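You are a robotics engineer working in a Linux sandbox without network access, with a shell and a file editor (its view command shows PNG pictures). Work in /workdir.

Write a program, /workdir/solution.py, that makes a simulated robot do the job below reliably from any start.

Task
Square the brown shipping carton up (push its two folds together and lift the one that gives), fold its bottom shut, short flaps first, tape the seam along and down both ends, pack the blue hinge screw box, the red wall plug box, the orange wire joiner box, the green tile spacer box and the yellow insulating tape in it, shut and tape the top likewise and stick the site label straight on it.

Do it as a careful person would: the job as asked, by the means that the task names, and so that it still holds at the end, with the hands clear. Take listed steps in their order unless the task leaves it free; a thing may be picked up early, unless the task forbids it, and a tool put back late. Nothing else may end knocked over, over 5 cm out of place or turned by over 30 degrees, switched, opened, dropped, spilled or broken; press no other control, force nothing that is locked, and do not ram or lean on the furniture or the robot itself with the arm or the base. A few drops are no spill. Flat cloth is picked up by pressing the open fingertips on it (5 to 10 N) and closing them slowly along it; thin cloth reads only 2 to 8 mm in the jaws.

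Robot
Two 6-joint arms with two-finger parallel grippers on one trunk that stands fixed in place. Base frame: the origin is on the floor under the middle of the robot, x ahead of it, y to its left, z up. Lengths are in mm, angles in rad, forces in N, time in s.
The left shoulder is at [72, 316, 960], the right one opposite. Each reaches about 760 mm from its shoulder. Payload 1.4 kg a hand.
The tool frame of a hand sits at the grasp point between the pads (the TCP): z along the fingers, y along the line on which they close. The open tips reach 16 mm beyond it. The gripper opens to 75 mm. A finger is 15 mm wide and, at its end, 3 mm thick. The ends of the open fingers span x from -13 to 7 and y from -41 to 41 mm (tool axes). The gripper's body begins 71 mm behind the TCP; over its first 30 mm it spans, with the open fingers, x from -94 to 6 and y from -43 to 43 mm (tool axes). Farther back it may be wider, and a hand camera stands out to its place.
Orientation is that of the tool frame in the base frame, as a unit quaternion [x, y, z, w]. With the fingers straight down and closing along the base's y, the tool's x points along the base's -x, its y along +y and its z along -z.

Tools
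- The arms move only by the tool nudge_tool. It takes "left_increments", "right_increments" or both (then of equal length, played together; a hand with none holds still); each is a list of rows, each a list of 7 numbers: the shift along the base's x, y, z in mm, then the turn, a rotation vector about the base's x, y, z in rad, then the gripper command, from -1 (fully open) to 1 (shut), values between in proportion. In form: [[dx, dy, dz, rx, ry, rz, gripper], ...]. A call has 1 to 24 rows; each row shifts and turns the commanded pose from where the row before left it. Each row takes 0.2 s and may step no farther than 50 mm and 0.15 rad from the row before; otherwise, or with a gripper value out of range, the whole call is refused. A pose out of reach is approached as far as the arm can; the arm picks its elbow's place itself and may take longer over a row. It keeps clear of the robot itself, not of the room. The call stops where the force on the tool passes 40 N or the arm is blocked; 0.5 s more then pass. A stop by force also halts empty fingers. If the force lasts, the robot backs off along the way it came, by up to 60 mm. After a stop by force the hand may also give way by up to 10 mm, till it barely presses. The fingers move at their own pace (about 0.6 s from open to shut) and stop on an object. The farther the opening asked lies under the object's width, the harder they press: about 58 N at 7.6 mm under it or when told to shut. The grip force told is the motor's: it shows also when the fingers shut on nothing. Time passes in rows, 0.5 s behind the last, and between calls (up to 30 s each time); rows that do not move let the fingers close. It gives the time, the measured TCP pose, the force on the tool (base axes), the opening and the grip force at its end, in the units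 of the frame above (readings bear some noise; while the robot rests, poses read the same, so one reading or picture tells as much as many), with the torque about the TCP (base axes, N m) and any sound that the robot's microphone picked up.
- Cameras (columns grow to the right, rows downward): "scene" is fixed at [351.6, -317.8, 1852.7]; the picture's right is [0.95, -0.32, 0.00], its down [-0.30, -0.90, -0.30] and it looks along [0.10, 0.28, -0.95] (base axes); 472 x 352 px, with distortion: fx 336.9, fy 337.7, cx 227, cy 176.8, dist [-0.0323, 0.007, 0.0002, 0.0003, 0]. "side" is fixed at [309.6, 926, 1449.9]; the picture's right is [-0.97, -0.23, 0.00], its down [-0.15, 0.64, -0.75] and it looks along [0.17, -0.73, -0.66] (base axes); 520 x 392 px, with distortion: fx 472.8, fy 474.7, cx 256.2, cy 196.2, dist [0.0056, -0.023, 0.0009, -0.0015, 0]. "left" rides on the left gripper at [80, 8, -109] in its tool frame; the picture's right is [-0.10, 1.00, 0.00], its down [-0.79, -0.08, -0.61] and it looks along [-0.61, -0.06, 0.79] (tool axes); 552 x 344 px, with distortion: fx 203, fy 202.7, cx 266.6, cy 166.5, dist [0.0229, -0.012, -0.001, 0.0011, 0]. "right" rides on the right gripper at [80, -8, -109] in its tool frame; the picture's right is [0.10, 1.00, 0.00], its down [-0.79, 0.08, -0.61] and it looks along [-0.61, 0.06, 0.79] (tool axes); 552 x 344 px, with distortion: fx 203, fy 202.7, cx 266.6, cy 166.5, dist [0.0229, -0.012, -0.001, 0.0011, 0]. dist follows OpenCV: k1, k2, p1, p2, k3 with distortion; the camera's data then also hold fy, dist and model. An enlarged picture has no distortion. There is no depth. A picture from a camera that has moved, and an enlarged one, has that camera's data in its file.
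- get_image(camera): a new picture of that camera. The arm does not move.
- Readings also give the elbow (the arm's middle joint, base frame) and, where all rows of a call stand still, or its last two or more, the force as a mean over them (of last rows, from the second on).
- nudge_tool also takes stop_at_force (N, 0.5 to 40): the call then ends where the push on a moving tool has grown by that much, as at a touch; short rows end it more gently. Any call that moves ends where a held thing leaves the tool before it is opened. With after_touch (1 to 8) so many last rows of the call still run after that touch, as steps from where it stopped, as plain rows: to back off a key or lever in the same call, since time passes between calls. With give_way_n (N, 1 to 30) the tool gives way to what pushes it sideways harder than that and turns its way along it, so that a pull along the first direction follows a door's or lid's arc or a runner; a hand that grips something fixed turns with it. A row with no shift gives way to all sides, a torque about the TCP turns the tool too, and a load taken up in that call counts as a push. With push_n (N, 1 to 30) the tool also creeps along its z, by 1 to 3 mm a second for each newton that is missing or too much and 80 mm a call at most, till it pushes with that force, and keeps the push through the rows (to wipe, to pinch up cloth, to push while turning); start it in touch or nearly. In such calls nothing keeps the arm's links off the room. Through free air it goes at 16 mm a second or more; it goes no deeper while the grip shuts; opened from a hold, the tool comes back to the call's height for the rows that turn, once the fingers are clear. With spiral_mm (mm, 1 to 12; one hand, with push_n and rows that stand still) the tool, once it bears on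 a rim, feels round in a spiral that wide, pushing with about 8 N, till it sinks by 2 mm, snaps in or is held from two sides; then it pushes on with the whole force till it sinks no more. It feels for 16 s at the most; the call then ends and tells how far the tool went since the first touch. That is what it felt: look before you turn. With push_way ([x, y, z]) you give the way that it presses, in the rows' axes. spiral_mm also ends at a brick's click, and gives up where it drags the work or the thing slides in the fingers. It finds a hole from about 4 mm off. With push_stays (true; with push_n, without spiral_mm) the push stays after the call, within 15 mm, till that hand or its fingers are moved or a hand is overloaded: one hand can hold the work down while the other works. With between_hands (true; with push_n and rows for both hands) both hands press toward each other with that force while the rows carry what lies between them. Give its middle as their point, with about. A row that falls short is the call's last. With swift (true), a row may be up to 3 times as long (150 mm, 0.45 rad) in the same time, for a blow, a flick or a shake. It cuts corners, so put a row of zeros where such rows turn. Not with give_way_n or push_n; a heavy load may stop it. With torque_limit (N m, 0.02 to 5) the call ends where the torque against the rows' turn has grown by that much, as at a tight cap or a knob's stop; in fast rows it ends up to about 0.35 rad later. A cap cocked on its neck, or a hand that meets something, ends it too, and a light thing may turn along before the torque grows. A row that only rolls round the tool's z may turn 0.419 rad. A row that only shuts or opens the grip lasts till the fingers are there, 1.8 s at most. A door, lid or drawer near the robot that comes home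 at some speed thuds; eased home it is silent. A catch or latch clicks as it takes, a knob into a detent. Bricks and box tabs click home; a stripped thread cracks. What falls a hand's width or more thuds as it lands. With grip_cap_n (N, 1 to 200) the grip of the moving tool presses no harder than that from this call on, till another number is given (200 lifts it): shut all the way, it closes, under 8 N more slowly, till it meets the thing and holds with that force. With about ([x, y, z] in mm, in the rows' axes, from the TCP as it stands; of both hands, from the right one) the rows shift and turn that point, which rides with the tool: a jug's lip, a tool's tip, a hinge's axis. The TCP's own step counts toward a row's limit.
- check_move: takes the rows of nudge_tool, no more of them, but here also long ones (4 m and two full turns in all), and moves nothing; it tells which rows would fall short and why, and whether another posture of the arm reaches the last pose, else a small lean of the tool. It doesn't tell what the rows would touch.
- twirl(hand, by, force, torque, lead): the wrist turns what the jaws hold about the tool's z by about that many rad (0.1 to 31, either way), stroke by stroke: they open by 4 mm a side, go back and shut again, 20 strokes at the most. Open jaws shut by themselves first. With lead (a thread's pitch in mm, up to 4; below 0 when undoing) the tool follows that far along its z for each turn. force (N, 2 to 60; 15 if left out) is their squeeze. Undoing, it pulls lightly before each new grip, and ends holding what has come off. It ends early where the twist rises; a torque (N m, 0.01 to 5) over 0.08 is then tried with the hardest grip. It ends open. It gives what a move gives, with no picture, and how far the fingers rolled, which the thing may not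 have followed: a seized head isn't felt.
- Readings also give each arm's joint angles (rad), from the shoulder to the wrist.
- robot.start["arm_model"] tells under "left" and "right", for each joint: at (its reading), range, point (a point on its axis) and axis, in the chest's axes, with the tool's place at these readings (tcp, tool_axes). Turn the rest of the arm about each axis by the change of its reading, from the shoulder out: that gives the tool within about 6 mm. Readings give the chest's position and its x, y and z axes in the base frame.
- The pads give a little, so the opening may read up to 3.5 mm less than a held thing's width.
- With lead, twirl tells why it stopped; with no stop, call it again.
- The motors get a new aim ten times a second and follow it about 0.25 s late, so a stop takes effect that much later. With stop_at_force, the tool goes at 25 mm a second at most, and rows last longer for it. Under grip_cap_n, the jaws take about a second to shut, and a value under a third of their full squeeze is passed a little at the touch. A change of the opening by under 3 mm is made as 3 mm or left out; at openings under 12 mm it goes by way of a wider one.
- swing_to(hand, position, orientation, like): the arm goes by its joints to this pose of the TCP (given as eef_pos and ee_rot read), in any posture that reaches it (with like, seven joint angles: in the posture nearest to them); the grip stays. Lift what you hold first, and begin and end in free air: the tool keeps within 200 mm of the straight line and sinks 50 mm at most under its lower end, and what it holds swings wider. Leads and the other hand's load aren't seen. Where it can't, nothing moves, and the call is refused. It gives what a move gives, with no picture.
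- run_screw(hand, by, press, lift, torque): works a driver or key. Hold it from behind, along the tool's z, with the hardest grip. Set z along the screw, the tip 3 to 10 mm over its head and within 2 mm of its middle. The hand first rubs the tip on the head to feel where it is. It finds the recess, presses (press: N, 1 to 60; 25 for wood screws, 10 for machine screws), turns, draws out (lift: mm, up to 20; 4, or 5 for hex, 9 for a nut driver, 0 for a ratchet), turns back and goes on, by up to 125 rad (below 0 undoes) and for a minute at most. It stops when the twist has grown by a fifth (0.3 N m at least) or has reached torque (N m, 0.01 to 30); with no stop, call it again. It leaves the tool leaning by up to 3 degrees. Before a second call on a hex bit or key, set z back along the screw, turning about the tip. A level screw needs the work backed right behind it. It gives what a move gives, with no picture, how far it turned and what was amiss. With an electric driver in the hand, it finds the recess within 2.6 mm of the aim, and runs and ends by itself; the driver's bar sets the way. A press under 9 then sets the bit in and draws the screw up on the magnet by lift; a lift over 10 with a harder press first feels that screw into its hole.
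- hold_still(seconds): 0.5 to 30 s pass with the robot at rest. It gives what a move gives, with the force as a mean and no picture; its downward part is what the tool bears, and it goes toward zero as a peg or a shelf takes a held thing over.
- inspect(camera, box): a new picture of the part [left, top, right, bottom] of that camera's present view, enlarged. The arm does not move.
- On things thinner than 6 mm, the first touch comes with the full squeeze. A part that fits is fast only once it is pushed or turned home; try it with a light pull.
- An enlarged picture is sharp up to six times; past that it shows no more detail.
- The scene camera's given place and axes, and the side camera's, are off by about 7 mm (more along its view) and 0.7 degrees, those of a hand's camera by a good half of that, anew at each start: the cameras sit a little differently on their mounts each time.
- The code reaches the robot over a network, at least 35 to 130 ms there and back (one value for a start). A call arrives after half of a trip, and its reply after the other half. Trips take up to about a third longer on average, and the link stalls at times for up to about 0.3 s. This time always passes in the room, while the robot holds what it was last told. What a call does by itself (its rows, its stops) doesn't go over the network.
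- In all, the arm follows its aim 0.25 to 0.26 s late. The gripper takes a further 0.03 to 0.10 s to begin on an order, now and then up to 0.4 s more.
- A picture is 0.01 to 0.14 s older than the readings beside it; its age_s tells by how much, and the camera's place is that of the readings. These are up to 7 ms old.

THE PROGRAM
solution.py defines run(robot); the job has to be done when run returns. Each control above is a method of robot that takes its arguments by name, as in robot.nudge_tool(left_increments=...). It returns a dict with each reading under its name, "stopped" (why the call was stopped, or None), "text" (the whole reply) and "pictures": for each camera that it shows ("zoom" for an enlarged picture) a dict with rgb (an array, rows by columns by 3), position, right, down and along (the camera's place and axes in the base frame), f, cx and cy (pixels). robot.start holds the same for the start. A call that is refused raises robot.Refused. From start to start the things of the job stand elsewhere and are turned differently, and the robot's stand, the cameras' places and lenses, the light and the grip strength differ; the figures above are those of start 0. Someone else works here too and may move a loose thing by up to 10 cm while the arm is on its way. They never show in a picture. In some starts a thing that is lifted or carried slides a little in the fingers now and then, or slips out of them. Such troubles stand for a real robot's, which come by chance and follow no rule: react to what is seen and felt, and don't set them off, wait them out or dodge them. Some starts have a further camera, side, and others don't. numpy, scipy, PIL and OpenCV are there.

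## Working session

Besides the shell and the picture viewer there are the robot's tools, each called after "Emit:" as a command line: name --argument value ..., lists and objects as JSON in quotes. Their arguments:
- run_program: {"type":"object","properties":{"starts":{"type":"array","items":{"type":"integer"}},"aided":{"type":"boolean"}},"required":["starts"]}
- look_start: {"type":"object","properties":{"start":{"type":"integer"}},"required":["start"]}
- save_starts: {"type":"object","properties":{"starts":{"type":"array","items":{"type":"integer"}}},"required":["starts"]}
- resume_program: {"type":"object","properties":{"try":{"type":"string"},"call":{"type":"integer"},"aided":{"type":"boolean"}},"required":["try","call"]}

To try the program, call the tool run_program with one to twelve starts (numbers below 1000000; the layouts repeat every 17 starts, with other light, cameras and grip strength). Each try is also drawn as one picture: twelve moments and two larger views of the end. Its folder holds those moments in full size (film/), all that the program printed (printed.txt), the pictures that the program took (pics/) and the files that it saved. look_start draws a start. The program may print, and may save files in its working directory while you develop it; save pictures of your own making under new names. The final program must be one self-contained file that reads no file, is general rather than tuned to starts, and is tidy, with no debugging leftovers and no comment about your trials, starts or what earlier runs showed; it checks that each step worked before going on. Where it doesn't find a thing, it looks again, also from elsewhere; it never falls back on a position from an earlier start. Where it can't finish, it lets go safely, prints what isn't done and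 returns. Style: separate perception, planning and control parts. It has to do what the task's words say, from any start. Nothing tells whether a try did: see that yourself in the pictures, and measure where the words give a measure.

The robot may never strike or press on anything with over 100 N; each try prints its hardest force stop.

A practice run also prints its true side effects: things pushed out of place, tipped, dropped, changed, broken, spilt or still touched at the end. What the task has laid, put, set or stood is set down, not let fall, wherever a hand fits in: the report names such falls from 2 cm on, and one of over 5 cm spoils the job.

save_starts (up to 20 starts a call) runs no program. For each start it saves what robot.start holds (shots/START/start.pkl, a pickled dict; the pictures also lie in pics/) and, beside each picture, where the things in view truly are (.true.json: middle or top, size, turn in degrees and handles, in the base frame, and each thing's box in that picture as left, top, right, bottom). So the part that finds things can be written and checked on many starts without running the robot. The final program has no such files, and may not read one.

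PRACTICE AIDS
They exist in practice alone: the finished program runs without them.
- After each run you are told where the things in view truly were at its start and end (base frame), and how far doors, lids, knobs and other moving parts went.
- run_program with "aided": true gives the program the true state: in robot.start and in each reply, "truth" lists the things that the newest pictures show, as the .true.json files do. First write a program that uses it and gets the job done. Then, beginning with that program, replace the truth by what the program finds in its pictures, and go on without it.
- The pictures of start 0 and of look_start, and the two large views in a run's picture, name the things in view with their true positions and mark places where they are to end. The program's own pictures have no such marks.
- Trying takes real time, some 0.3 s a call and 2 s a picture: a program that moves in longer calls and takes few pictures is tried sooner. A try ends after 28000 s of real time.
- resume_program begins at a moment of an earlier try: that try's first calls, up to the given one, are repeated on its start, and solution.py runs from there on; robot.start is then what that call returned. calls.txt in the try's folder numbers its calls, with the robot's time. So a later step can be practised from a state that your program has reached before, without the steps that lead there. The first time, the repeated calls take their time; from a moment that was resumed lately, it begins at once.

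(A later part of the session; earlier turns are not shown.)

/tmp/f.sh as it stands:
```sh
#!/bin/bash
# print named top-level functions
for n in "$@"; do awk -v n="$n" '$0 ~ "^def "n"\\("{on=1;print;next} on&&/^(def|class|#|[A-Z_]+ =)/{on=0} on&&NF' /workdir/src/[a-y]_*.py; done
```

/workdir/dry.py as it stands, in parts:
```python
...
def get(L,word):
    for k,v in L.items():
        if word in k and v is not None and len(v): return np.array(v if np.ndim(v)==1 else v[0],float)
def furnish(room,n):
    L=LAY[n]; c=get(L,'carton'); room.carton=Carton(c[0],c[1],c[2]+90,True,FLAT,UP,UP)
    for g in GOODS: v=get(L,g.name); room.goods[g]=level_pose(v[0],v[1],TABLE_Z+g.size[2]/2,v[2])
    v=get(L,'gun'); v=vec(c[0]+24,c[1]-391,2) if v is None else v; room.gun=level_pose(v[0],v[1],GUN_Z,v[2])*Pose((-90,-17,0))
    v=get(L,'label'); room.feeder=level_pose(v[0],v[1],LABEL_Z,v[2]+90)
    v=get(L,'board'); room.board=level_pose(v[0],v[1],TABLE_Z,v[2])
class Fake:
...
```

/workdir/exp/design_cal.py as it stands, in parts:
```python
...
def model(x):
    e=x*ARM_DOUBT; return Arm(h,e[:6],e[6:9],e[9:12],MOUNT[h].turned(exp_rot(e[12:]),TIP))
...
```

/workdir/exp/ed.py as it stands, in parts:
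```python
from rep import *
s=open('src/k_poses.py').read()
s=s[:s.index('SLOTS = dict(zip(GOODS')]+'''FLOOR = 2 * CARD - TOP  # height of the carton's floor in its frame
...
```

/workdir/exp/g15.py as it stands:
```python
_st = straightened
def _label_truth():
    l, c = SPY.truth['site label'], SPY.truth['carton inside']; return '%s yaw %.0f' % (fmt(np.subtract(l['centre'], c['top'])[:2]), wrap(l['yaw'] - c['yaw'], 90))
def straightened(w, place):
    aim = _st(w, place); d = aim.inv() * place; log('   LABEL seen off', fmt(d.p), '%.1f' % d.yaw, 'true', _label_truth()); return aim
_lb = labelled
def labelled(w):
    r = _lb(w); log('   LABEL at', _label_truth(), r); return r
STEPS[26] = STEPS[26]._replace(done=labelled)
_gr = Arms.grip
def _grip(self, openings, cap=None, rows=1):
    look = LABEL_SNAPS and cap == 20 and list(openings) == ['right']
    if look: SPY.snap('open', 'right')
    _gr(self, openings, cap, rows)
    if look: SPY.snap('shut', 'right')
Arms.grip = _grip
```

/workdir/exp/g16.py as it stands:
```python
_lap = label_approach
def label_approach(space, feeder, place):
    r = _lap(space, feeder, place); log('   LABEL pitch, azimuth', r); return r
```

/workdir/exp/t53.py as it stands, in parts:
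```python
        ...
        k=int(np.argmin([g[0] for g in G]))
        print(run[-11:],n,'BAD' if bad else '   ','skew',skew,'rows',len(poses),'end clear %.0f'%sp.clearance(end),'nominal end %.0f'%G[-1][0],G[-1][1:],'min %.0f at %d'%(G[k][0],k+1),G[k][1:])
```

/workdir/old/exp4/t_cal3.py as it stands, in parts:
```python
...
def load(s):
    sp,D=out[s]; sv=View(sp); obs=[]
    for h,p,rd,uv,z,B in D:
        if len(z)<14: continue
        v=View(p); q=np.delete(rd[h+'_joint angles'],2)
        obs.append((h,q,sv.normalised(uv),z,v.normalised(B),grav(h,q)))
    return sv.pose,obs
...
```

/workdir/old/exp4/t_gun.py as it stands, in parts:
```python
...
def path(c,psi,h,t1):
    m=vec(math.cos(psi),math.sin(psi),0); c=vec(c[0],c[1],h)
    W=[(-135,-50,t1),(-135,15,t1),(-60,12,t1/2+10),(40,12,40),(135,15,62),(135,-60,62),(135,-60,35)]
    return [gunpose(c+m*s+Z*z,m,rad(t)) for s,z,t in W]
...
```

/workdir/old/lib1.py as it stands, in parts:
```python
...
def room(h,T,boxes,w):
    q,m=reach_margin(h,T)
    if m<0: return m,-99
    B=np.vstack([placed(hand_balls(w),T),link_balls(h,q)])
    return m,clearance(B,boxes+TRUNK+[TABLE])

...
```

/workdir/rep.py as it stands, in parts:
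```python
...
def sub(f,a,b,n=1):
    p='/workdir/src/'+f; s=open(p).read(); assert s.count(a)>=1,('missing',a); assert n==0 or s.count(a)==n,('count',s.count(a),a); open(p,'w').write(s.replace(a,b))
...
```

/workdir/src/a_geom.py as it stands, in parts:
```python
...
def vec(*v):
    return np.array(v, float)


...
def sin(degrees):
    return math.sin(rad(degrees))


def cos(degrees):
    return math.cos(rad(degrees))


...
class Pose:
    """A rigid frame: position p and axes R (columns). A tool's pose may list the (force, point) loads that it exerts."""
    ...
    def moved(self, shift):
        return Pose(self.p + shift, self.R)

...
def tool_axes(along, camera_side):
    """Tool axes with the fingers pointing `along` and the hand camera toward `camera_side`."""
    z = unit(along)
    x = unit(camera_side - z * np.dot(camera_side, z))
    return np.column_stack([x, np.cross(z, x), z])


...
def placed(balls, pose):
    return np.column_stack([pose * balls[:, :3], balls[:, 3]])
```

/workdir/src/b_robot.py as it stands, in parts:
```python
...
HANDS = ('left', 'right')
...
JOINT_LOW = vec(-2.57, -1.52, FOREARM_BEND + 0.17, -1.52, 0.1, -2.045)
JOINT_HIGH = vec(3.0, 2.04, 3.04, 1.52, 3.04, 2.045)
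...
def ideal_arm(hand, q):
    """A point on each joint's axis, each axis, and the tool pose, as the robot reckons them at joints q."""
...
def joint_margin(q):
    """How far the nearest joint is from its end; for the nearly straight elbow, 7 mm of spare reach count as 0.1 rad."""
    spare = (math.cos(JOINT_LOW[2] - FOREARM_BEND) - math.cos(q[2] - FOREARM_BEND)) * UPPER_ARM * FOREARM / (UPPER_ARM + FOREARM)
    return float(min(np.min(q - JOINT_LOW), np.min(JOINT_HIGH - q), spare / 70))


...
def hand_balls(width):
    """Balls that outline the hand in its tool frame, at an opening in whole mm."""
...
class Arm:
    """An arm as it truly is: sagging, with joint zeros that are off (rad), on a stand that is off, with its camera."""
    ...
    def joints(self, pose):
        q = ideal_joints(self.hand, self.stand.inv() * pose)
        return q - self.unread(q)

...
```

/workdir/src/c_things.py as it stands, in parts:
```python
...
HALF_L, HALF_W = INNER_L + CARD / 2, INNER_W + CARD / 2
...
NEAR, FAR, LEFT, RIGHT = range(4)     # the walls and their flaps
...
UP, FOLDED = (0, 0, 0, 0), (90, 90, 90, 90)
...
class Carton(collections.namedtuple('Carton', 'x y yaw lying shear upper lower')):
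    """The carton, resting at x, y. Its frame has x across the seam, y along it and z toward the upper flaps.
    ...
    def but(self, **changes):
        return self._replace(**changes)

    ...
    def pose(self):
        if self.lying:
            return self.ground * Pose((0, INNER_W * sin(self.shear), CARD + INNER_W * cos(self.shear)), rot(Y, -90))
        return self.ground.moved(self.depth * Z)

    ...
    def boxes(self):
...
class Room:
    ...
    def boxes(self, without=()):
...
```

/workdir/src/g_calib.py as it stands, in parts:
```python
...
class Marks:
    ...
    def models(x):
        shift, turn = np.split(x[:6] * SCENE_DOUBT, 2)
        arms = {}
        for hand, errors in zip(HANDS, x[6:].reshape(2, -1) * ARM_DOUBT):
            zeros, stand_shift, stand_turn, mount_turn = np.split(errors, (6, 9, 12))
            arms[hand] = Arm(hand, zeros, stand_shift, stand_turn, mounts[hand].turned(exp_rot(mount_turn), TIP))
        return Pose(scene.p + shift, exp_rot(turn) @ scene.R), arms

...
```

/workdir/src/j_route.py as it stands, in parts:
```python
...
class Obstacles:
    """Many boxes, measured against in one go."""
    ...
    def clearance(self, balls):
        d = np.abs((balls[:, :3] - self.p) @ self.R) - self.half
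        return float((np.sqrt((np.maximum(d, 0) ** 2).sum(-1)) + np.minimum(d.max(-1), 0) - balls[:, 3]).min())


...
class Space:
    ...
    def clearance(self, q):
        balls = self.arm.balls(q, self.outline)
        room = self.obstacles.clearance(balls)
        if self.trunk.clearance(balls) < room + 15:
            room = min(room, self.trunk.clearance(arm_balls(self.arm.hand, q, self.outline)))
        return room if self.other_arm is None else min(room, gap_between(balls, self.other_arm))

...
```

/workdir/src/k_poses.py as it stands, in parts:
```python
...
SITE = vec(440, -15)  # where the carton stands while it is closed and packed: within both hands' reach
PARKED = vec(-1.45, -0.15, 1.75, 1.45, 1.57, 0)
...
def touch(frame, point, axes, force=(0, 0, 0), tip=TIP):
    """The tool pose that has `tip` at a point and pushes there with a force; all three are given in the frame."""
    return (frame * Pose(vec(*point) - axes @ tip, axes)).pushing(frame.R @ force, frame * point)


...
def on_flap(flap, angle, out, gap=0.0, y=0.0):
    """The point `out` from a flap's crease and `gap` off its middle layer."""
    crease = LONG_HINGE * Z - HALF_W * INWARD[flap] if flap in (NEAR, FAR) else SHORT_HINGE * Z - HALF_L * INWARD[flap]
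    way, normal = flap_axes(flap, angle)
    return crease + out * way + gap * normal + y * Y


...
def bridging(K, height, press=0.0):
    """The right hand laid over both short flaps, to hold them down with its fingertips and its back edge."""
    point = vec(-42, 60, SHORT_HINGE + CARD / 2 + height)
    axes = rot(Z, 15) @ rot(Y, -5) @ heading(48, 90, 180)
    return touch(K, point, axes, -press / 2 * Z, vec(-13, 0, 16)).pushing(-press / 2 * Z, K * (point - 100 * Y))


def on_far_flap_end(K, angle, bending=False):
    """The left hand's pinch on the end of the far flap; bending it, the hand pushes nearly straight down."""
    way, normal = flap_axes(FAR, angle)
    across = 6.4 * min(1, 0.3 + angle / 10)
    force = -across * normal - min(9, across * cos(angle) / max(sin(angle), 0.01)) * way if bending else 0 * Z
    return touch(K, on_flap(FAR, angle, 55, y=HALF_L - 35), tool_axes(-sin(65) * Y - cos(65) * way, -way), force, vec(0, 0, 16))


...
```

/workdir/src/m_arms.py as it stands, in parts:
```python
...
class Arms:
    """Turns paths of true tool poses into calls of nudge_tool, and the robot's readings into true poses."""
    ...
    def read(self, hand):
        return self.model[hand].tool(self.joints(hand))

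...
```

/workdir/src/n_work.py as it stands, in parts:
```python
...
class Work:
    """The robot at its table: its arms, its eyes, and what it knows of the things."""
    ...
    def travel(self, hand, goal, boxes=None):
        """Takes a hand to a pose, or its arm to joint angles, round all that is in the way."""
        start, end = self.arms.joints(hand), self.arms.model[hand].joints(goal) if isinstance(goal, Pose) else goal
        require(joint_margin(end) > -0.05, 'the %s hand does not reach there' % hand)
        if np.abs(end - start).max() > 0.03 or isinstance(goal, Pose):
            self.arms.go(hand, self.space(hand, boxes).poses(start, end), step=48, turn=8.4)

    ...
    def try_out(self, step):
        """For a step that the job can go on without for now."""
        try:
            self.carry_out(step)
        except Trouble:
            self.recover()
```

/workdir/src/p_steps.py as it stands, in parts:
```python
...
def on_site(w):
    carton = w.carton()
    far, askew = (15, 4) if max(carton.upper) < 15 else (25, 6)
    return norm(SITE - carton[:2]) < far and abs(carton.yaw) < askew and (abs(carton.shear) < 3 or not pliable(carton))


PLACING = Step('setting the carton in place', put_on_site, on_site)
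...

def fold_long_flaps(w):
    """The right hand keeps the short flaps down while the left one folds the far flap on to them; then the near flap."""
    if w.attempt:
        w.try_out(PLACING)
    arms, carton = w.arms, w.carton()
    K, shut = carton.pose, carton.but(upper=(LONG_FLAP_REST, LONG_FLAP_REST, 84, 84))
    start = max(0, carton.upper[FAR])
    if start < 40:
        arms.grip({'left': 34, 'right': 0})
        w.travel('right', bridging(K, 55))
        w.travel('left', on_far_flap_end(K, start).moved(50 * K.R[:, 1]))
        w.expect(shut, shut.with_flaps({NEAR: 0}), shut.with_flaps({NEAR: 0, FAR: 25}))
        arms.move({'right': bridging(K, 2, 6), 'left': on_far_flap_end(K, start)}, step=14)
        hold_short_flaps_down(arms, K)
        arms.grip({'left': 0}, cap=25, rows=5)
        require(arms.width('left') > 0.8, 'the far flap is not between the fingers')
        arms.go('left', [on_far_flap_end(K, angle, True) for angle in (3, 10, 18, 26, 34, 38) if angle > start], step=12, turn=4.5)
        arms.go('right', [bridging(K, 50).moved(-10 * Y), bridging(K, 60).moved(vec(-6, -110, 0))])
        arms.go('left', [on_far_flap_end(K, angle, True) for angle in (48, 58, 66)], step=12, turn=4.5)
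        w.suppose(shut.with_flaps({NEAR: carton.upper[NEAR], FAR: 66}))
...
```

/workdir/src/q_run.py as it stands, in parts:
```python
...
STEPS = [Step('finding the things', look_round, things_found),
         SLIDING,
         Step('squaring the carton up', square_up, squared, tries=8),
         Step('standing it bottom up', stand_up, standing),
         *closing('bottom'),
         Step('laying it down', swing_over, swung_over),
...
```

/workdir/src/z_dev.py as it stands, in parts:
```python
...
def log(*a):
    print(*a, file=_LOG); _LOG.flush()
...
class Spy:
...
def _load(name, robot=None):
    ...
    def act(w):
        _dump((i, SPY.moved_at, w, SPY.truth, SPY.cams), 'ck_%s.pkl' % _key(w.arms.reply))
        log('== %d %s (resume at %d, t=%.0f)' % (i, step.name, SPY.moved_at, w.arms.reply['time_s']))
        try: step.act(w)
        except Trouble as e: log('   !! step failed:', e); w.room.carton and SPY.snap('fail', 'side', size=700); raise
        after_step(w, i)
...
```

```bash
cd /workdir && export OMP_NUM_THREADS=1 && grep -n "PLACING" src/*.py | cut -c1-200; /tmp/f.sh at_site set_in_place on_far_flap_end joint_margin $(grep -h "^PLACING" src/*.py | grep -o "[a-z_]\+" | sort -u); awk '/def try_out/{on=1} /def carry_out/{on=1} on&&n++<40' src/n_work.py
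```

```text
src/p_steps.py:216:PLACING = Step('setting the carton in place', put_on_site, on_site)
src/p_steps.py:278:        w.try_out(PLACING)
src/p_steps.py:455:    w.carry_out(PLACING)
src/p_steps.py:545:        w.try_out(PLACING)
src/p_steps.py:678:        w.try_out(PLACING)
src/q_run.py:12:    return [PLACING, for_one("folding the %s's left flap" % end, fold_short_flap, short_flap_folded, 'left'),
src/q_run.py:13:            PLACING, for_one("folding the %s's right flap" % end, fold_short_flap, short_flap_folded, 'right'),
src/q_run.py:14:            PLACING, Step("folding the %s's long flaps" % end, fold_long_flaps, long_flaps_folded),
src/q_run.py:25:         PLACING,
def on_far_flap_end(K, angle, bending=False):
    """The left hand's pinch on the end of the far flap; bending it, the hand pushes nearly straight down."""
    way, normal = flap_axes(FAR, angle)
    across = 6.4 * min(1, 0.3 + angle / 10)
    force = -across * normal - min(9, across * cos(angle) / max(sin(angle), 0.01)) * way if bending else 0 * Z
    return touch(K, on_flap(FAR, angle, 55, y=HALF_L - 35), tool_axes(-sin(65) * Y - cos(65) * way, -way), force, vec(0, 0, 16))
def joint_margin(q):
    """How far the nearest joint is from its end; for the nearly straight elbow, 7 mm of spare reach count as 0.1 rad."""
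    spare = (math.cos(JOINT_LOW[2] - FOREARM_BEND) - math.cos(q[2] - FOREARM_BEND)) * UPPER_ARM * FOREARM / (UPPER_ARM + FOREARM)
    return float(min(np.min(q - JOINT_LOW), np.min(JOINT_HIGH - q), spare / 70))
@functools.lru_cache(maxsize=None)
def on_site(w):
    carton = w.carton()
    far, askew = (15, 4) if max(carton.upper) < 15 else (25, 6)
    return norm(SITE - carton[:2]) < far and abs(carton.yaw) < askew and (abs(carton.shear) < 3 or not pliable(carton))
def put_on_site(w, site=SITE):
    """Moves the standing carton to where both hands reach all of it, and sets it square."""
    carton = w.carton()
    target = carton.but(x=site[0], y=site[1], yaw=0, shear=0 if pliable(carton) else carton.shear)
    w.expect(target)
    if pliable(carton):
        carry_by_short_flaps(w, carton, target)
    else:
        K, z = target.pose, 38 if carton.lower == FOLDED else 15
        take_by_end_walls(w, carton.pose, 0, z, 6, turned=True)
        w.arms.move({hand: [on_end_wall(K, hand, 0, z, press=6), on_end_wall(K, hand, 0, z, gap=30)] for hand in HANDS},
                    step=8, turn=4)
    w.suppose(target)
    def carry_out(self, step):
        """Does a step unless it is done, checks it, and tries again where it did not work."""
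        complaint = None
        for attempt in range(step.tries + 1):
            try:
                if complaint:
                    self.recover()
                if step.done(self):
                    return
                if attempt < step.tries:
                    complaint, self.attempt = None, attempt
                    step.act(self)
            except GivenUp:
                raise
            except Trouble as trouble:
                complaint = str(trouble)
        raise GivenUp(complaint or '%s did not work' % step.name)

    def try_out(self, step):
        """For a step that the job can go on without for now."""
        try:
            self.carry_out(step)
        except Trouble:
            self.recover()
```

```bash
cd /workdir && export OMP_NUM_THREADS=1 && /tmp/f.sh pliable carry_by_short_flaps | cut -c1-150; cat > exp/r251.py <<'EOF'
exec(open('/workdir/exp/offline.py').read())
M=pickle.load(open('/workdir/exp/models.pkl','rb'))
ck=sorted(glob.glob('/workdir/runs/115_start251/ck_*.pkl'),key=os.path.getmtime)[-1]
w=_load(ck)[2]; arm=w.arms.model['left']; c=w.room.carton
print(c[:3], 'zeros',np.round(arm.zeros,3).tolist())
def m(arm,c,back):
    K=c.pose; q=arm.joints(on_far_flap_end(K,0).moved(back*K.R[:,1])); return joint_margin(q),q
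for back in (50,35,20,0):
    v,q=m(arm,c,back); print(back,'margin %.3f'%v,np.round(q-JOINT_LOW,2).tolist(),np.round(JOINT_HIGH-q,2).tolist())
print('rows: yaw -4,0,4; cols: (dx,dy) 0,0 / -10,0 / +10,0 / 0,-10 / 0,+10')
arms=[Arm('left') for _ in M]
for a,mm in zip(arms,M): a.__dict__.update(zeros=mm['left'][0],stand=Pose(*mm['left'][1]))
for yaw in (-4,-2,0,4):
    row=[]
    for dx,dy in ((0,0),(-10,0),(10,0),(0,-10),(0,10)):
        cc=c.but(x=SITE[0]+dx,y=SITE[1]+dy,yaw=yaw); v=[m(a,cc,50)[0] for a in arms]
        row.append('%.2f [%.2f %.2f]'%(m(arm,cc,50)[0],min(v),np.median(v)))
    print(yaw,' | '.join(row))
print(len(M))
EOF
python3 exp/r251.py 2>&1 | tail -14 | cut -c1-200
```

```text
def pliable(carton):
    """Whether the carton is an open tube, which can still be set square."""
    return carton.lower == UP and max(carton.upper) < 15
def carry_by_short_flaps(w, carton, target):
    arms, away = w.arms, vec(-15, 0, 48)
    arms.grip(dict.fromkeys(HANDS, 40))
    for hand in HANDS:
        w.travel(hand, on_standing_flap(carton, hand).moved(away))
    arms.move({hand: on_standing_flap(carton, hand) for hand in HANDS}, step=15)
    arms.grip(dict.fromkeys(HANDS, 0), cap=25, rows=4)
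    require(min(map(arms.width, HANDS)) > 0.8, 'a short flap is not between the fingers')
    arms.move({hand: [on_standing_flap(at, hand).moved(up * Z) for at, up in ((carton, 8), (target, 8), (target, 0))] for hand in HANDS},
              step=8, turn=3.5)
    arms.grip(dict.fromkeys(HANDS, 30))
    arms.move({hand: on_standing_flap(target, hand).moved(away) for hand in HANDS})
(np.float64(432.47131475071916), np.float64(-15.645297685015459), np.float64(-3.7024869453952247)) zeros [-0.001, 0.003, -0.008, -0.003, 0.042, 0.046]
50 margin -0.111 [2.64, 2.54, 0.09, 3.15, 0.28, 0.45] [2.93, 1.02, 2.54, -0.11, 2.66, 3.64]
35 margin 0.007 [2.67, 2.48, 0.2, 3.03, 0.28, 0.53] [2.9, 1.08, 2.43, 0.01, 2.66, 3.56]
20 margin 0.110 [2.7, 2.44, 0.27, 2.93, 0.29, 0.6] [2.87, 1.12, 2.36, 0.11, 2.65, 3.49]
0 margin 0.211 [2.74, 2.41, 0.34, 2.81, 0.29, 0.7] [2.83, 1.15, 2.29, 0.23, 2.65, 3.39]
rows: yaw -4,0,4; cols: (dx,dy) 0,0 / -10,0 / +10,0 / 0,-10 / 0,+10
-4 -0.25 [-0.30 -0.14] | -0.12 [-0.13 -0.02] | -0.25 [-0.29 -0.23] | -0.21 [-0.23 -0.06] | -0.29 [-0.34 -0.25]
-2 -0.01 [-0.03 0.07] | 0.06 [0.04 0.13] | -0.19 [-0.15 -0.02] | 0.06 [0.03 0.13] | -0.08 [-0.10 0.00]
0 0.15 [0.13 0.21] | 0.20 [0.17 0.26] | 0.09 [0.06 0.16] | 0.21 [0.18 0.27] | 0.09 [0.06 0.15]
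4 0.30 [0.32 0.35] | 0.30 [0.32 0.36] | 0.30 [0.32 0.35] | 0.31 [0.33 0.36] | 0.30 [0.32 0.35]
11
```

```bash
cd /workdir && sed -n 41,83p dry.py | cut -c1-230
```

```text
def find_gun(ch): return Sighting(W.room.gun,0)
def find_goods(ch,goods,others=()): return Sighting(W.room.goods[goods],0) if goods in W.room.goods else NOT_SEEN
def find_label(ch): return Sighting(W.room.feeder,0)
def find_hanging_label(ch,plane): return Sighting(plane,0)
Chart=lambda *a,**k:None
STEPS[-1]=STEPS[-1]._replace(done=lambda w:False)
def shows_tape(v,K,cells): return True
def shows_goods(*a): return True
TAPED=set(); ACTED=[False]
Eyes.held_gun=lambda s:GUN_HELD
Eyes.picture=lambda *a,**k:None
Eyes.chart=lambda *a,**k:None
Eyes.carton=lambda s,g:g[0]
Eyes.survey=lambda s:None
_width=Arms.width
Arms.width=lambda s,h: 22 if h=='right' and getattr(s,'load',{}).get(h) and s.load[h].weight else _width(s,h)
_rec=Work.recover
def rec(s): NOTES.append('RECOVER '+str(sys.exc_info()[1])); _rec(s)
Work.recover=rec
_move=Arms.move
def move(s,goals,**k):
    fr=sys._getframe(1)
    while fr.f_code.co_name in('go','go_on','shift','settle','travel','roll','stand_back','dab'): tr=fr.f_code.co_name; fr=fr.f_back
    where='%s:%d'%(fr.f_code.co_name,fr.f_lineno-fr.f_code.co_firstlineno); before=dict(s.goal); _move(s,goals,**k); out=[]
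    G={h:g if isinstance(g,list) else [g] for h,g in goals.items()}; worst=collections.defaultdict(lambda:999)
    inside=[]
    others=Obstacles(W.room.boxes(without=('carton',*inside)+(('gun',) if 'gun' in where else ())+((CUR,) if CUR else ()))+TRUNK); tab=Obstacles([TABLE]); car=Obstacles(W.room.carton.boxes())
    for i in range(max(map(len,G.values()))):
        B={}
        for h in HANDS:
            P=G[h][min(i,len(G[h])-1)] if h in G else s.goal[h]; q=s.model[h].joints(P); B[h]=s.model[h].balls(q,s.outline(h))
            if h in G:
                m=joint_margin(q); qa=ideal_joints(h,s.aim_for(h,P))
                if 100*m<worst[h[0]+'m']: worst[h[0]+'m']=100*m; jj=np.argmin(np.minimum(q-JOINT_LOW,JOINT_HIGH-q))+1; FOUND[h[0]+'m']=jj
                for key,O in(('o',others),('t',tab),('c',car)): worst[h[0]+key]=min(worst[h[0]+key],O.clearance(B[h]))
        worst['gap']=min(worst['gap'],gap_between(B['left'],B['right']))
    lim=dict(m=4,o=5,t=-3,c=-6,p=8)
    bad=['%s %.0f'%(k+(str(FOUND[k]) if k[-1]=='m' else ''),v) for k,v in worst.items() if V or v<lim[k[-1]]]
    NOTES.extend(where+' '+b for b in bad)
Arms.move=move
_joints=Arms.joints
Arms.joints=lambda s,h: s.model[h].joints(s.goal[h]) if hasattr(s,'goal') else _joints(s,h)
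if EXTRA: exec(open(EXTRA[0]).read())
```

```bash
cd /workdir && export OMP_NUM_THREADS=1 && awk '/def move\(/{on=1} on&&n++<34' src/m_arms.py | cut -c1-150; cat > exp/x_sweep.py <<'EOF'
import os
M=pickle.load(open('/workdir/exp/models.pkl','rb'))
RES=collections.defaultdict(list)
def who():
    fr=sys._getframe(2)
    while fr.f_code.co_name in('go','go_on','shift','settle','travel','roll','stand_back','dab','tr','mv'): fr=fr.f_back
    return '%s:%d'%(fr.f_code.co_name,fr.f_lineno-fr.f_code.co_firstlineno)
def note(arms,h,P,kind,where):
    q=arms.model[h].joints(P); RES[(STEP,where,h[0],kind)].append((joint_margin(q),CASE,int(np.argmin(np.minimum(q-JOINT_LOW,JOINT_HIGH-q))+1)))
def tr(s,hand,goal,boxes=None):
    if isinstance(goal,Pose): note(s.arms,hand,goal,'travel',who()); s.arms.goal[hand]=goal
def mv(s,goals,**k):
    w=who()
    for h,g in goals.items():
        for P in (g if isinstance(g,list) else [g]): note(s,h,P,'go',w); s.goal[h]=P
Work.travel=tr; Arms.move=mv; Arms.read=lambda s,h:s.goal[h] if hasattr(s,'goal') else ideal_arm(h,PARKED)[2]; Work.face=lambda *a,**k:None
low_edge_turn=lambda *a:0
STEPSET=[int(a) for a in os.environ['STEPS'].split()]; YAW=float(os.environ.get('YAW',6)); FARS=float(os.environ.get('FAR',25))
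for STEP in STEPSET:
  for mi in (0,3,6,9):
    for yaw in (-YAW,-YAW/2,0,YAW):
      for d in ((0,0),(1,0),(-1,0),(0,1),(0,-1)):
        k=0.62 if STEP in (5,20) else 1
        CASE=(round(yaw*k,1),round(d[0]*FARS*k),round(d[1]*FARS*k)); f=Fake(); W=Work(f); furnish(W.room,2); W.carton_seen_at=0; NOTES=[]; i=STEP; CUR=None
        for h in HANDS: W.arms.model[h].__dict__.update(zeros=M[mi][h][0],stand=Pose(*M[mi][h][1]))
        upper={5:UP,20:UP,7:(0,0,60,0),22:(0,0,60,0),9:(0,0,60,60),24:(0,0,60,60),11:FOLDED,26:FOLDED}.get(i,(52,52,84,84))
        W.room.carton=Carton(SITE[0]+CASE[1],SITE[1]+CASE[2],CASE[0],False,0,upper,FOLDED if i>11 else UP); W.attempt=0
        try: STEPS[i].act(W)
        except Exception as e: RES[(STEP,'EXC '+str(e)[:60],'','')].append((-9,CASE,0))
for k,v in RES.items():
    bad=[x for x in v if x[0]<-0.04]
    if bad:
        m=min(bad); mild=min(bad,key=lambda x:abs(x[1][0])/YAW+(abs(x[1][1])+abs(x[1][2]))/FARS)
        print(*k,'%d/%d'%(len({x[1] for x in bad}),len({x[1] for x in v})),'worst %.2f'%m[0],m[1],'j%d'%m[2],'mildest %.2f'%mild[0],mild[1])
sys.exit()
EOF
time STEPS="5 7 9 20 22 24 26" timeout 550 ./dry.py 2 -x exp/x_sweep.py 2>&1 | tail -40 | cut -c1-170
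```

```text
    def move(self, goals, step=30.0, turn=7.0, **options):
        """Takes each hand in `goals` to its pose, or through its list of poses, by `step` mm and `turn` degrees a row."""
        goals = {hand: path if isinstance(path, list) else [path] for hand, path in goals.items()}
        self.goal.update({hand: path[-1] for hand, path in goals.items()})
        aims = {hand: [self.aim_for(hand, pose) for pose in path] for hand, path in goals.items()}
        self.play(self.in_rows(aims, step, turn), **options)

    def go(self, hand, goal, **options):
        self.move({hand: goal}, **options)

    def shift(self, hand, by, **options):
        self.go(hand, self.goal[hand].moved(by), **options)

    def settle(self, hand, pose, within=1.0):
        """Takes up what the joints' friction leaves between the hand and a pose in free air that it has been sent to."""
        for _ in range(3):
            miss = pose.p - self.read(hand).p
            if norm(miss) > within:
                require(norm(self.goal[hand].p + miss - pose.p) < 20, 'something is in the way of the %s hand' % hand)
                self.shift(hand, miss)

    def go_on(self, hand, path, **options):
        """Goes on through the poses, aiming off by as much as the hand has trailed its goal so far."""
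        miss = self.goal[hand].p - self.read(hand).p
        self.go(hand, [pose.moved(np.clip(miss, -7, 7)) for pose in path], **options)

    def unlock(self, hand):
        """Takes a joint off its end, or an elbow out of its stretch, from where the robot might bend it the wrong way."""
        q = within_range(self.joints(hand), 0.15)
        pose = ideal_arm(hand, q)[2]
        self.call('swing_to', hand=hand, position=pose.p.tolist(), orientation=Rotation.from_matrix(pose.R).as_quat().tolist(),
                  like=np.insert(q, 2, 0).tolist())
        self.moves += 1
        self.sent[hand], self.goal[hand] = pose, self.model[hand].tool(q)
9 fold_long_flaps:9 r travel 2/20 worst -0.09 (-6.0, 0, 25) j6 mildest -0.07 (-6.0, -25, 0)
9 fold_long_flaps:10 l travel 7/20 worst -0.38 (-6.0, 0, 25) j4 mildest -0.27 (-6.0, 0, 0)
9 fold_long_flaps:12 r go 2/20 worst -0.09 (-6.0, 0, 25) j6 mildest -0.07 (-6.0, -25, 0)
9 fold_long_flaps:12 l go 3/20 worst -0.18 (-6.0, 0, 25) j4 mildest -0.17 (-3.0, 25, 0)
9 fold_long_flaps:16 l go 1/20 worst -0.18 (-6.0, 25, 0) j3 mildest -0.18 (-6.0, 25, 0)
9 fold_long_flaps:17 r go 1/20 worst -0.06 (-6.0, 0, 25) j6 mildest -0.06 (-6.0, 0, 25)
9 fold_long_flaps:38 r go 1/20 worst -0.19 (6.0, 25, 0) j3 mildest -0.17 (6.0, 25, 0)
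24 fold_long_flaps:9 r travel 2/20 worst -0.09 (-6.0, 0, 25) j6 mildest -0.07 (-6.0, -25, 0)
24 fold_long_flaps:10 l travel 1/20 worst -0.18 (-6.0, 25, 0) j3 mildest -0.18 (-6.0, 25, 0)
24 fold_long_flaps:12 r go 2/20 worst -0.09 (-6.0, 0, 25) j6 mildest -0.07 (-6.0, -25, 0)
24 fold_long_flaps:17 r go 2/20 worst -0.07 (-6.0, 0, 25) j6 mildest -0.04 (-6.0, -25, 0)
real	0m22.786s
user	0m22.406s
sys	0m0.295s
```

```bash
cd /workdir && export OMP_NUM_THREADS=1 && cat > exp/r251b.py <<'EOF'
exec(open('/workdir/exp/offline.py').read())
M=pickle.load(open('/workdir/exp/models.pkl','rb'))
ck=sorted(glob.glob('/workdir/runs/115_start251/ck_*.pkl'),key=os.path.getmtime)[-1]
w=_load(ck)[2]; c=w.room.carton
arms=[Arm('left') for _ in M]
for a,mm in zip(arms,M): a.__dict__.update(zeros=mm['left'][0],stand=Pose(*mm['left'][1]))
arms.append(w.arms.model['left'])
cases=((0,0,0),(-2,0,0),(-4,0,0),(-4,10,0),(-4,0,10),(-6,0,0),(-6,-10,0))
print('            ',cases)
for way in ((0,50,0),(0,0,0),(0,20,40),(0,0,42),(0,-10,42),(0,35,25)):
    row=[]
    for yaw,dx,dy in cases:
        cc=c.but(x=SITE[0]+dx,y=SITE[1]+dy,yaw=yaw); K=cc.pose; P=on_far_flap_end(K,0).moved(K.R@way)
        row.append('%+.2f'%min(joint_margin(a.joints(P)) for a in arms))
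    print(way,'      '.join(row),'clear %.0f'%Obstacles(c.boxes()).clearance(placed(hand_balls(34),on_far_flap_end(c.pose,0).moved(c.pose.R@way))))
ys=[]
for f in glob.glob('/workdir/runs/1[01]*/log.txt'):
    t=open(f).read(); i=t.find('== 9 ')
    if i>0:
        m=re.findall(r'SEEN S\((-?\d+) (-?\d+)\) y(-?[\d.]+)',t[:i])
        if m: ys.append([float(x) for x in m[-1]])
ys=np.array(ys); print(len(ys),'yaw sorted',np.sort(ys[:,2])[:10],np.sort(ys[:,2])[-4:],'mean',ys.mean(0),'sd',ys.std(0))
EOF
python3 exp/r251b.py 2>&1 | tail -14 | cut -c1-200
```

```text
             ((0, 0, 0), (-2, 0, 0), (-4, 0, 0), (-4, 10, 0), (-4, 0, 10), (-6, 0, 0), (-6, -10, 0))
(0, 50, 0) +0.13      -0.03      -0.30      -0.29      -0.34      -0.35      -0.35 clear 25
(0, 0, 0) +0.31      +0.26      +0.09      -0.17      +0.06      -0.20      +0.03 clear 15
(0, 20, 40) +0.10      -0.18      -0.24      -0.24      -0.29      -0.30      -0.30 clear 16
(0, 0, 42) +0.14      -0.17      -0.20      -0.20      -0.21      -0.22      -0.22 clear 16
(0, -10, 42) +0.16      -0.02      -0.20      -0.20      -0.20      -0.20      -0.20 clear 16
(0, 35, 25) +0.09      -0.12      -0.28      -0.28      -0.32      -0.33      -0.34 clear 16
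86 yaw sorted [-3.7 -1.6 -1.5 -1.4 -1.4 -1.2 -1.1 -1.1 -1.1 -1.1] [0.9 0.9 1.8 2. ] mean [441.8 -15.   -0.3] sd [2.3 4.8 0.7]
```

```bash
cd /workdir && awk '/^== /{on=($2>=14&&$2<=17)} on' runs/115_start260/log.txt | cut -c1-150 | grep -v "travel\|carton:4" | sed -n 1,46p | grep -v "approach_goods" | cut -c1-140; /tmp/f.sh set_down slots | cut -c1-150
```

```text
== 14 packing the blue hinge screw box (resume at 406, t=563)
#414 pick_up:2 L(278 331 794) e(1 -1 3) F(1 -0 1) w74.5
#416 pick_up:3 L(280 345 759) e(2 -1 3) F(1 0 1) w74.5
#418 pick_up:5 L(277 347 758) e(-2 1 2) F(-1 -0 -0) w58.7
#420 pick_up:10 L(273 327 811) e(-3 1 -2) F(0 -0 -4) w52.9
#422 set_down:8 L(464 -36 1010) e(-4 4 -7) F(-5 4 -6) w52.7
#424 set_down:9 L(470 -41 831) e(-7 4 -4) F(2 -2 -2) w52.7
#426 set_down:10 L(491 -53 784) e(2 6 4) F(-0 2 -1) w51.5 | S(444 -34) y-2.0 s2 (1 1 -0 0)
#428 set_down:13 L(493 -54 781) e(3 5 12) F(3 -1 2) w51.5
#430 set_down:28 L(495 -59 781) e(5 -0 12) F(-0 -1 2) w61.4
#432 set_down:29 L(469 -39 1014) e(0 1 -3) F(-2 2 -3) w61.4 | S(444 -33) y-2.0 s2 (1 1 -1 0)
   SEEN S(450 -34) y-1.6 s2 (-1 2 -1 1)  TRUE S(444 -33) y-2.0 s2 (1 1 -1 0) fits (1.13) 1 1.13
== 15 packing the red wall plug box (resume at 436, t=603)
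#445 pick_up:2 L(247 211 798) e(1 -0 4) F(1 1 2) w75.0
#447 pick_up:3 L(247 199 760) e(1 -1 4) F(0 -0 0) w75.0
#449 pick_up:5 L(246 201 759) e(-0 -0 2) F(2 -1 0) w57.0
#451 pick_up:10 L(244 215 817) e(-3 0 1) F(0 -0 -1) w57.0
#453 set_down:8 L(428 -58 1019) e(2 1 4) F(-4 3 -4) w57.0
#455 set_down:9 L(429 -72 841) e(2 0 8) F(-3 3 -1) w57.0
#457 set_down:10 L(423 -81 782) e(5 -0 16) F(-1 3 2) w54.3
#459 set_down:13 L(423 -82 773) e(6 -1 18) F(-2 3 4) w54.1
#461 set_down:28 L(423 -82 773) e(6 -1 19) F(1 1 0) w64.2
#463 set_down:29 L(427 -58 1010) e(0 1 -4) F(3 -4 2) w64.2
   SEEN S(450 -34) y-1.6 s1 (-1 2 -1 1)  TRUE S(444 -33) y-2.0 s2 (1 1 -1 0) fits (1.13) 1 1.13
#470 shows_at:1 L(434 -2 978) e(-0 1 2) F(-4 4 -3) w64.2
== 16 packing the orange wire joiner box (resume at 470, t=646)
   SEEN S(450 -34) y-1.7 s1 (-0 2 -1 1)  TRUE S(444 -33) y-2.0 s2 (1 1 -1 0) fits (1.13) 1 1.13
#483 pick_up:2 L(488 369 798) e(2 -1 6) F(1 -0 0) w75.0
#485 pick_up:3 L(484 369 756) e(2 -2 5) F(0 -0 1) w75.0
#487 pick_up:5 L(481 371 753) e(-0 -1 1) F(-1 -0 0) w47.4
#489 pick_up:10 L(484 370 812) e(-2 0 -3) F(0 0 -1) w47.4
#491 set_down:8 L(483 -24 1015) e(-0 -1 0) F(-3 4 -3) w47.4
#493 set_down:9 L(492 -32 840) e(1 -1 7) F(1 -1 -0) w47.4
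#495 set_down:10 L(495 -30 802) e(-0 -3 35) F(0 -2 9) w47.4
#497 set_down:13 L(496 -31 800) e(0 -3 47) F(-3 0 10) w47.6
#499 set_down:19 L(484 -24 1014) e(1 -1 -1) F(-1 2 -2) w47.4
   !! step failed: the orange wire joiner box does not go down into its place
#501 wait:1
#503 recover:10 L(485 -22 1013) e(1 0 -1) F(0 0 -2) w47.4
#505 recover:10 R(290 -522 1074) e(0 -1 2) F(-1 2 -2) w0.0
def set_down(w, goods, places):
    """Lowers the held thing till it rests. To the table it comes aslant, which lays it flat if it has swung down between the fingers."""
    arms, room, grip = w.arms, w.room, w.arms.load['left'].pose.inv()
    opened = Space(arms.model['left'], hand_balls(goods.size[1] + SPARE), room.boxes())
    pose, _, place = setting_down(opened, goods, grip, places)
    inside = room.carton.covers(place.p)
    rise, drift = (238, 0) if inside else (90, math.copysign(6, -grip.p[0]) * place.R[:, 0])
    way = w.space('left').way_up(pose.moved(2 * Z), rise, drift)
    w.travel('left', way[-1], room.boxes() + [over_flaps(room.carton)])
    arms.go('left', way[:4:-1], step=16)
    arms.go_on('left', way[4::-1], step=12)
    require(arms.width('left') > 10, 'the %s has slipped from the fingers' % goods.name)
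    if arms.read('left').p[2] > pose.p[2] + 7:
        arms.shift('left', -min(14, arms.read('left').p[2] - pose.p[2]) * Z, step=7)
    short = arms.read('left').p[2] - pose.p[2]
    if short > 15:
        way = way[min(round(short / 12), 6):]
        if not (inside and room.stopped_short[goods] and short < headroom(room.carton, goods, place)):
            room.stopped_short[goods] += inside
            arms.go('left', way, step=20)
            raise Trouble('the %s does not go down into its place' % goods.name)
        place = place.moved(short * Z)
        arms.go('left', way[0], step=12)
    arms.load['left'] = None
    if inside:
        room.packed[goods] = room.carton.pose.inv() * place
    else:
        room.goods[goods] = place
    arms.grip({'left': arms.width('left') + SPARE + 2}, rows=2)
    arms.go('left', way[1:], step=20, loose=True)
def slots(room, goods):
    """The poses, in the carton's frame, that a thing may be packed in: its own or, if it will not go down there, on top of a box."""
    tops = [(*pose.p[:2], other.size[2]) for other, pose in room.packed.items() if pose.p[2] < FLOOR + 30]
    failures = room.stopped_short[goods]
    spots = [tops[failures % len(tops)]] if failures > 1 and tops else SPOTS[goods]
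    return [level_pose(x, y, FLOOR + under + goods.size[2] / 2, 90) for x, y, under in spots]
```

```bash
cd /workdir && export OMP_NUM_THREADS=1 && python3 - <<'EOF'
from rep import *
import re
sub('p_steps.py','''def fold_long_flaps(w):
    """The right hand keeps the short flaps down while the left one folds the far flap on to them; then the near flap."""
    if w.attempt:
        w.try_out(PLACING)
''','''def long_flaps_in_reach(w):
    carton = w.carton()
    margins = [joint_margin(w.arms.model[hand].joints(pose)) for hand, pose in before_long_flaps(carton).items()]
    return on_site(w) and (carton.upper[FAR] >= 40 or min(margins) > 0)


def fold_long_flaps(w):
    """The right hand keeps the short flaps down while the left one folds the far flap on to them; then the near flap."""
    w.try_out(PLACING._replace(done=long_flaps_in_reach))
''')
sub('p_steps.py','''        w.travel('right', bridging(K, 55))
        w.travel('left', on_far_flap_end(K, start).moved(50 * K.R[:, 1]))
''','''        for hand, pose in before_long_flaps(carton).items():
            w.travel(hand, pose)
''')
s=open('src/k_poses.py').read()
a='''    return touch(K, on_flap(FAR, angle, 55, y=HALF_L - 35), tool_axes(-sin(65) * Y - cos(65) * way, -way), force, vec(0, 0, 16))
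'''
sub('k_poses.py',a,a+'''

def before_long_flaps(carton):
    """Where the hands start from: the right one over the short flaps, the left one beside the far flap's end."""
    K = carton.pose
    return {'right': bridging(K, 55), 'left': on_far_flap_end(K, max(0, carton.upper[FAR])).moved(50 * K.R[:, 1])}
''')
EOF
cat > exp/r251c.py <<'EOF'
exec(open('/workdir/exp/offline.py').read())
# margins as they would have been judged in the logged runs
out=[]
for d in sorted(glob.glob('/workdir/runs/11[1235]_*')):
    for ck in glob.glob(d+'/ck_*.pkl'):
        i,_,w=_load(ck)[:3]
        if i in (9,24):
            out.append((min(joint_margin(w.arms.model[h].joints(p)) for h,p in before_long_flaps(w.room.carton).items()),i,d[-12:],round(w.room.carton.yaw,1)))
out.sort(); print(len(out)); [print('%.2f'%o[0],*o[1:]) for o in out[:10]]
EOF
python3 exp/r251c.py 2>&1 | tail -11; ./mk.sh && python3 lint.py | head -3 | cut -c1-150; ./cfg.sh "INJECT=lambda w: False\nLABEL_SNAPS=False\nDROP=False\nLAST_STEP=10" exp/g13.py exp/g15.py exp/g16.py; awk '/^== /{on=($2<=1)} on' runs/115_start251/log.txt | cut -c1-150 | grep -n "SEEN\|==\|!!" | head -6; ls runs/115_start251/p00[0-7]*.pkl | xargs -n1 basename | tr '\n' ' '
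```

```text
82
-0.08 9 115_start251 -3.7
-0.08 9 115_start251 -3.7
-0.08 9 115_start251 -3.6
-0.07 9 115_start251 -3.6
-0.03 24 113_start234 -3.6
0.01 9 113_start228 -1.1
0.04 24 115_start268 -0.8
0.05 24 113_start236 -0.9
0.06 24 112_start219 -1.0
0.06 9 113_start236 -1.0
unused top: ['run']
dups []
unused attrs []
1:== 0 finding the things (resume at 0, t=0)
24:== 1 sliding the flat carton within reach (resume at 63, t=76)
27:   !! TROUBLE at slide_flat_carton:5 the right hand does not reach there
28:   !! step failed: the right hand does not reach there
34:   SEEN L(373 238) y-0.1 s-88 (0 0 0 0)  TRUE L(370 0) y0.0 s-88 (0 0 0 -0) fits (0.65 0.65 0.63 0.65) 130 1.04
35:   !! carton seen wrongly
p0007_survey_scene.pkl p0008_survey_scene.pkl p0009_survey_scene.pkl p0010_survey_scene.pkl p0011_survey_scene.pkl p0012_survey_scene.pkl p0013_survey_scene.pkl p0016_look_round_left.pkl p0019_look_round_left.pkl p0022_look_round_left.pkl p0025_look_round_left.pkl p0028_look_round_left.pkl p0031_look_round_left.pkl p0036_look_round_left.pkl p0041_look_round_right.pkl p0044_look_round_right.pkl p0047_look_round_right.pkl p0050_look_round_right.pkl p0053_look_round_right.pkl p0056_look_round_right.pkl p0061_look_round_right.pkl p0078_views_scene.pkl p0079_views_scene.pkl 
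```

Emit:
resume_program --try "115_start251" --call 213 --aided true

```text
start 251: the program ran to its end; ended at 611 s after 205 calls; force stops 0; side effects: none; picture: runs/116_start251/film.png
truly, at the start (base frame, mm): brown shipping carton middle [370.0, 0.0, 742.0], turned -90.0 degrees; blue hinge screw box middle [246.0, 322.0, 759.0], turned -175.0 degrees; brown shipping carton inside top [325.0, 0.0, 828.0], turned -90.0 degrees; red wall plug box middle [274.0, 216.0, 760.0], turned -159.0 degrees; orange wire joiner box middle [346.0, 375.0, 758.0], turned 93.0 degrees; green tile spacer box middle [393.0, 260.0, 757.0], turned -102.0 degrees; yellow insulating tape middle [517.0, 308.0, 749.0], turned -164.0 degrees; site label middle [290.0, -515.0, 815.0], turned -90.0 degrees; brown shipping carton back bottom flap middle [276.0, -170.0, 752.0], turned to 0.0 degrees (shut 90.0, open 0.0); brown shipping carton back wall middle [370.0, -170.0, 752.0], turned to 178.0 degrees (shut 90.0, open 0.0); brown shipping carton front bottom flap middle [276.0, 0.0, 742.0], turned to 0.0 degrees (shut 90.0, open 0.0); brown shipping carton right bottom flap middle [280.0, -205.0, 745.0], turned to -0.0 degrees (shut 90.0, open 0.0); brown shipping carton right wall middle [370.0, -205.0, 745.0], turned to 2.0 degrees (shut 90.0, open 0.0); brown shipping carton left bottom flap middle [280.0, 35.0, 749.0], turned to 0.0 degrees (shut 90.0, open 0.0); brown shipping carton left wall middle [370.0, 35.0, 749.0], turned to 2.0 degrees (shut 90.0, open 0.0); brown shipping carton back top flap middle [464.0, -170.0, 752.0], turned to 0.0 degrees (shut 90.0, open 0.0)
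truly, at the end (base frame, mm): brown shipping carton middle [340.0, -17.0, 876.0], turned -94.0 degrees; blue hinge screw box middle [246.0, 322.0, 759.0], turned -175.0 degrees; brown shipping carton inside top [426.0, -23.0, 921.0], turned -94.0 degrees; red wall plug box middle [274.0, 216.0, 760.0], turned -159.0 degrees; orange wire joiner box middle [346.0, 375.0, 758.0], turned 93.0 degrees; green tile spacer box middle [571.0, 256.0, 757.0], turned -91.0 degrees; yellow insulating tape middle [517.0, 308.0, 749.0], turned -164.0 degrees; site label middle [290.0, -515.0, 815.0], turned -90.0 degrees; label feeder middle [316.0, -515.0, 777.0], turned -90.0 degrees; red tape gun middle [415.0, -429.0, 769.0], turned -30.0 degrees; brown shipping carton right wall middle [418.0, -145.0, 876.0], turned to 89.9 degrees (shut 90.0, open 0.0); brown shipping carton right bottom flap middle [421.0, -102.0, 923.0], turned to 89.9 degrees (shut 90.0, open 0.0)
truly, parts that move: brown shipping carton back bottom flap turns from 90 (shut) to 0 (open) degrees: 0 at the start, -12.3 to 90.3 on the way, 90.2 at the end; brown shipping carton back wall turns from 90 (shut) to 0 (open) degrees: 178 at the start, 45 to 178 on the way, 90.1 at the end; brown shipping carton front bottom flap turns from 90 (shut) to 0 (open) degrees: 0 at the start, -1.5 to 90.3 on the way, 89.7 at the end; brown shipping carton right bottom flap turns from 90 (shut) to 0 (open) degrees: -0 at the start, -0 to 113.7 on the way, 89.9 at the end; brown shipping carton right wall turns from 90 (shut) to 0 (open) degrees: 2 at the start, 2 to 135 on the way, 89.9 at the end; brown shipping carton left bottom flap turns from 90 (shut) to 0 (open) degrees: 0 at the start, 0 to 117.3 on the way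, 89.9 at the end; brown shipping carton left wall turns from 90 (shut) to 0 (open) degrees: 2 at the start, 2 to 90.1 on the way, 89.9 at the end; brown shipping carton back top flap turns from 90 (shut) to 0 (open) degrees: 0 at the start, -1.2 to 1.1 on the way, 1.1 at the end
reached the end, cpu 16
```

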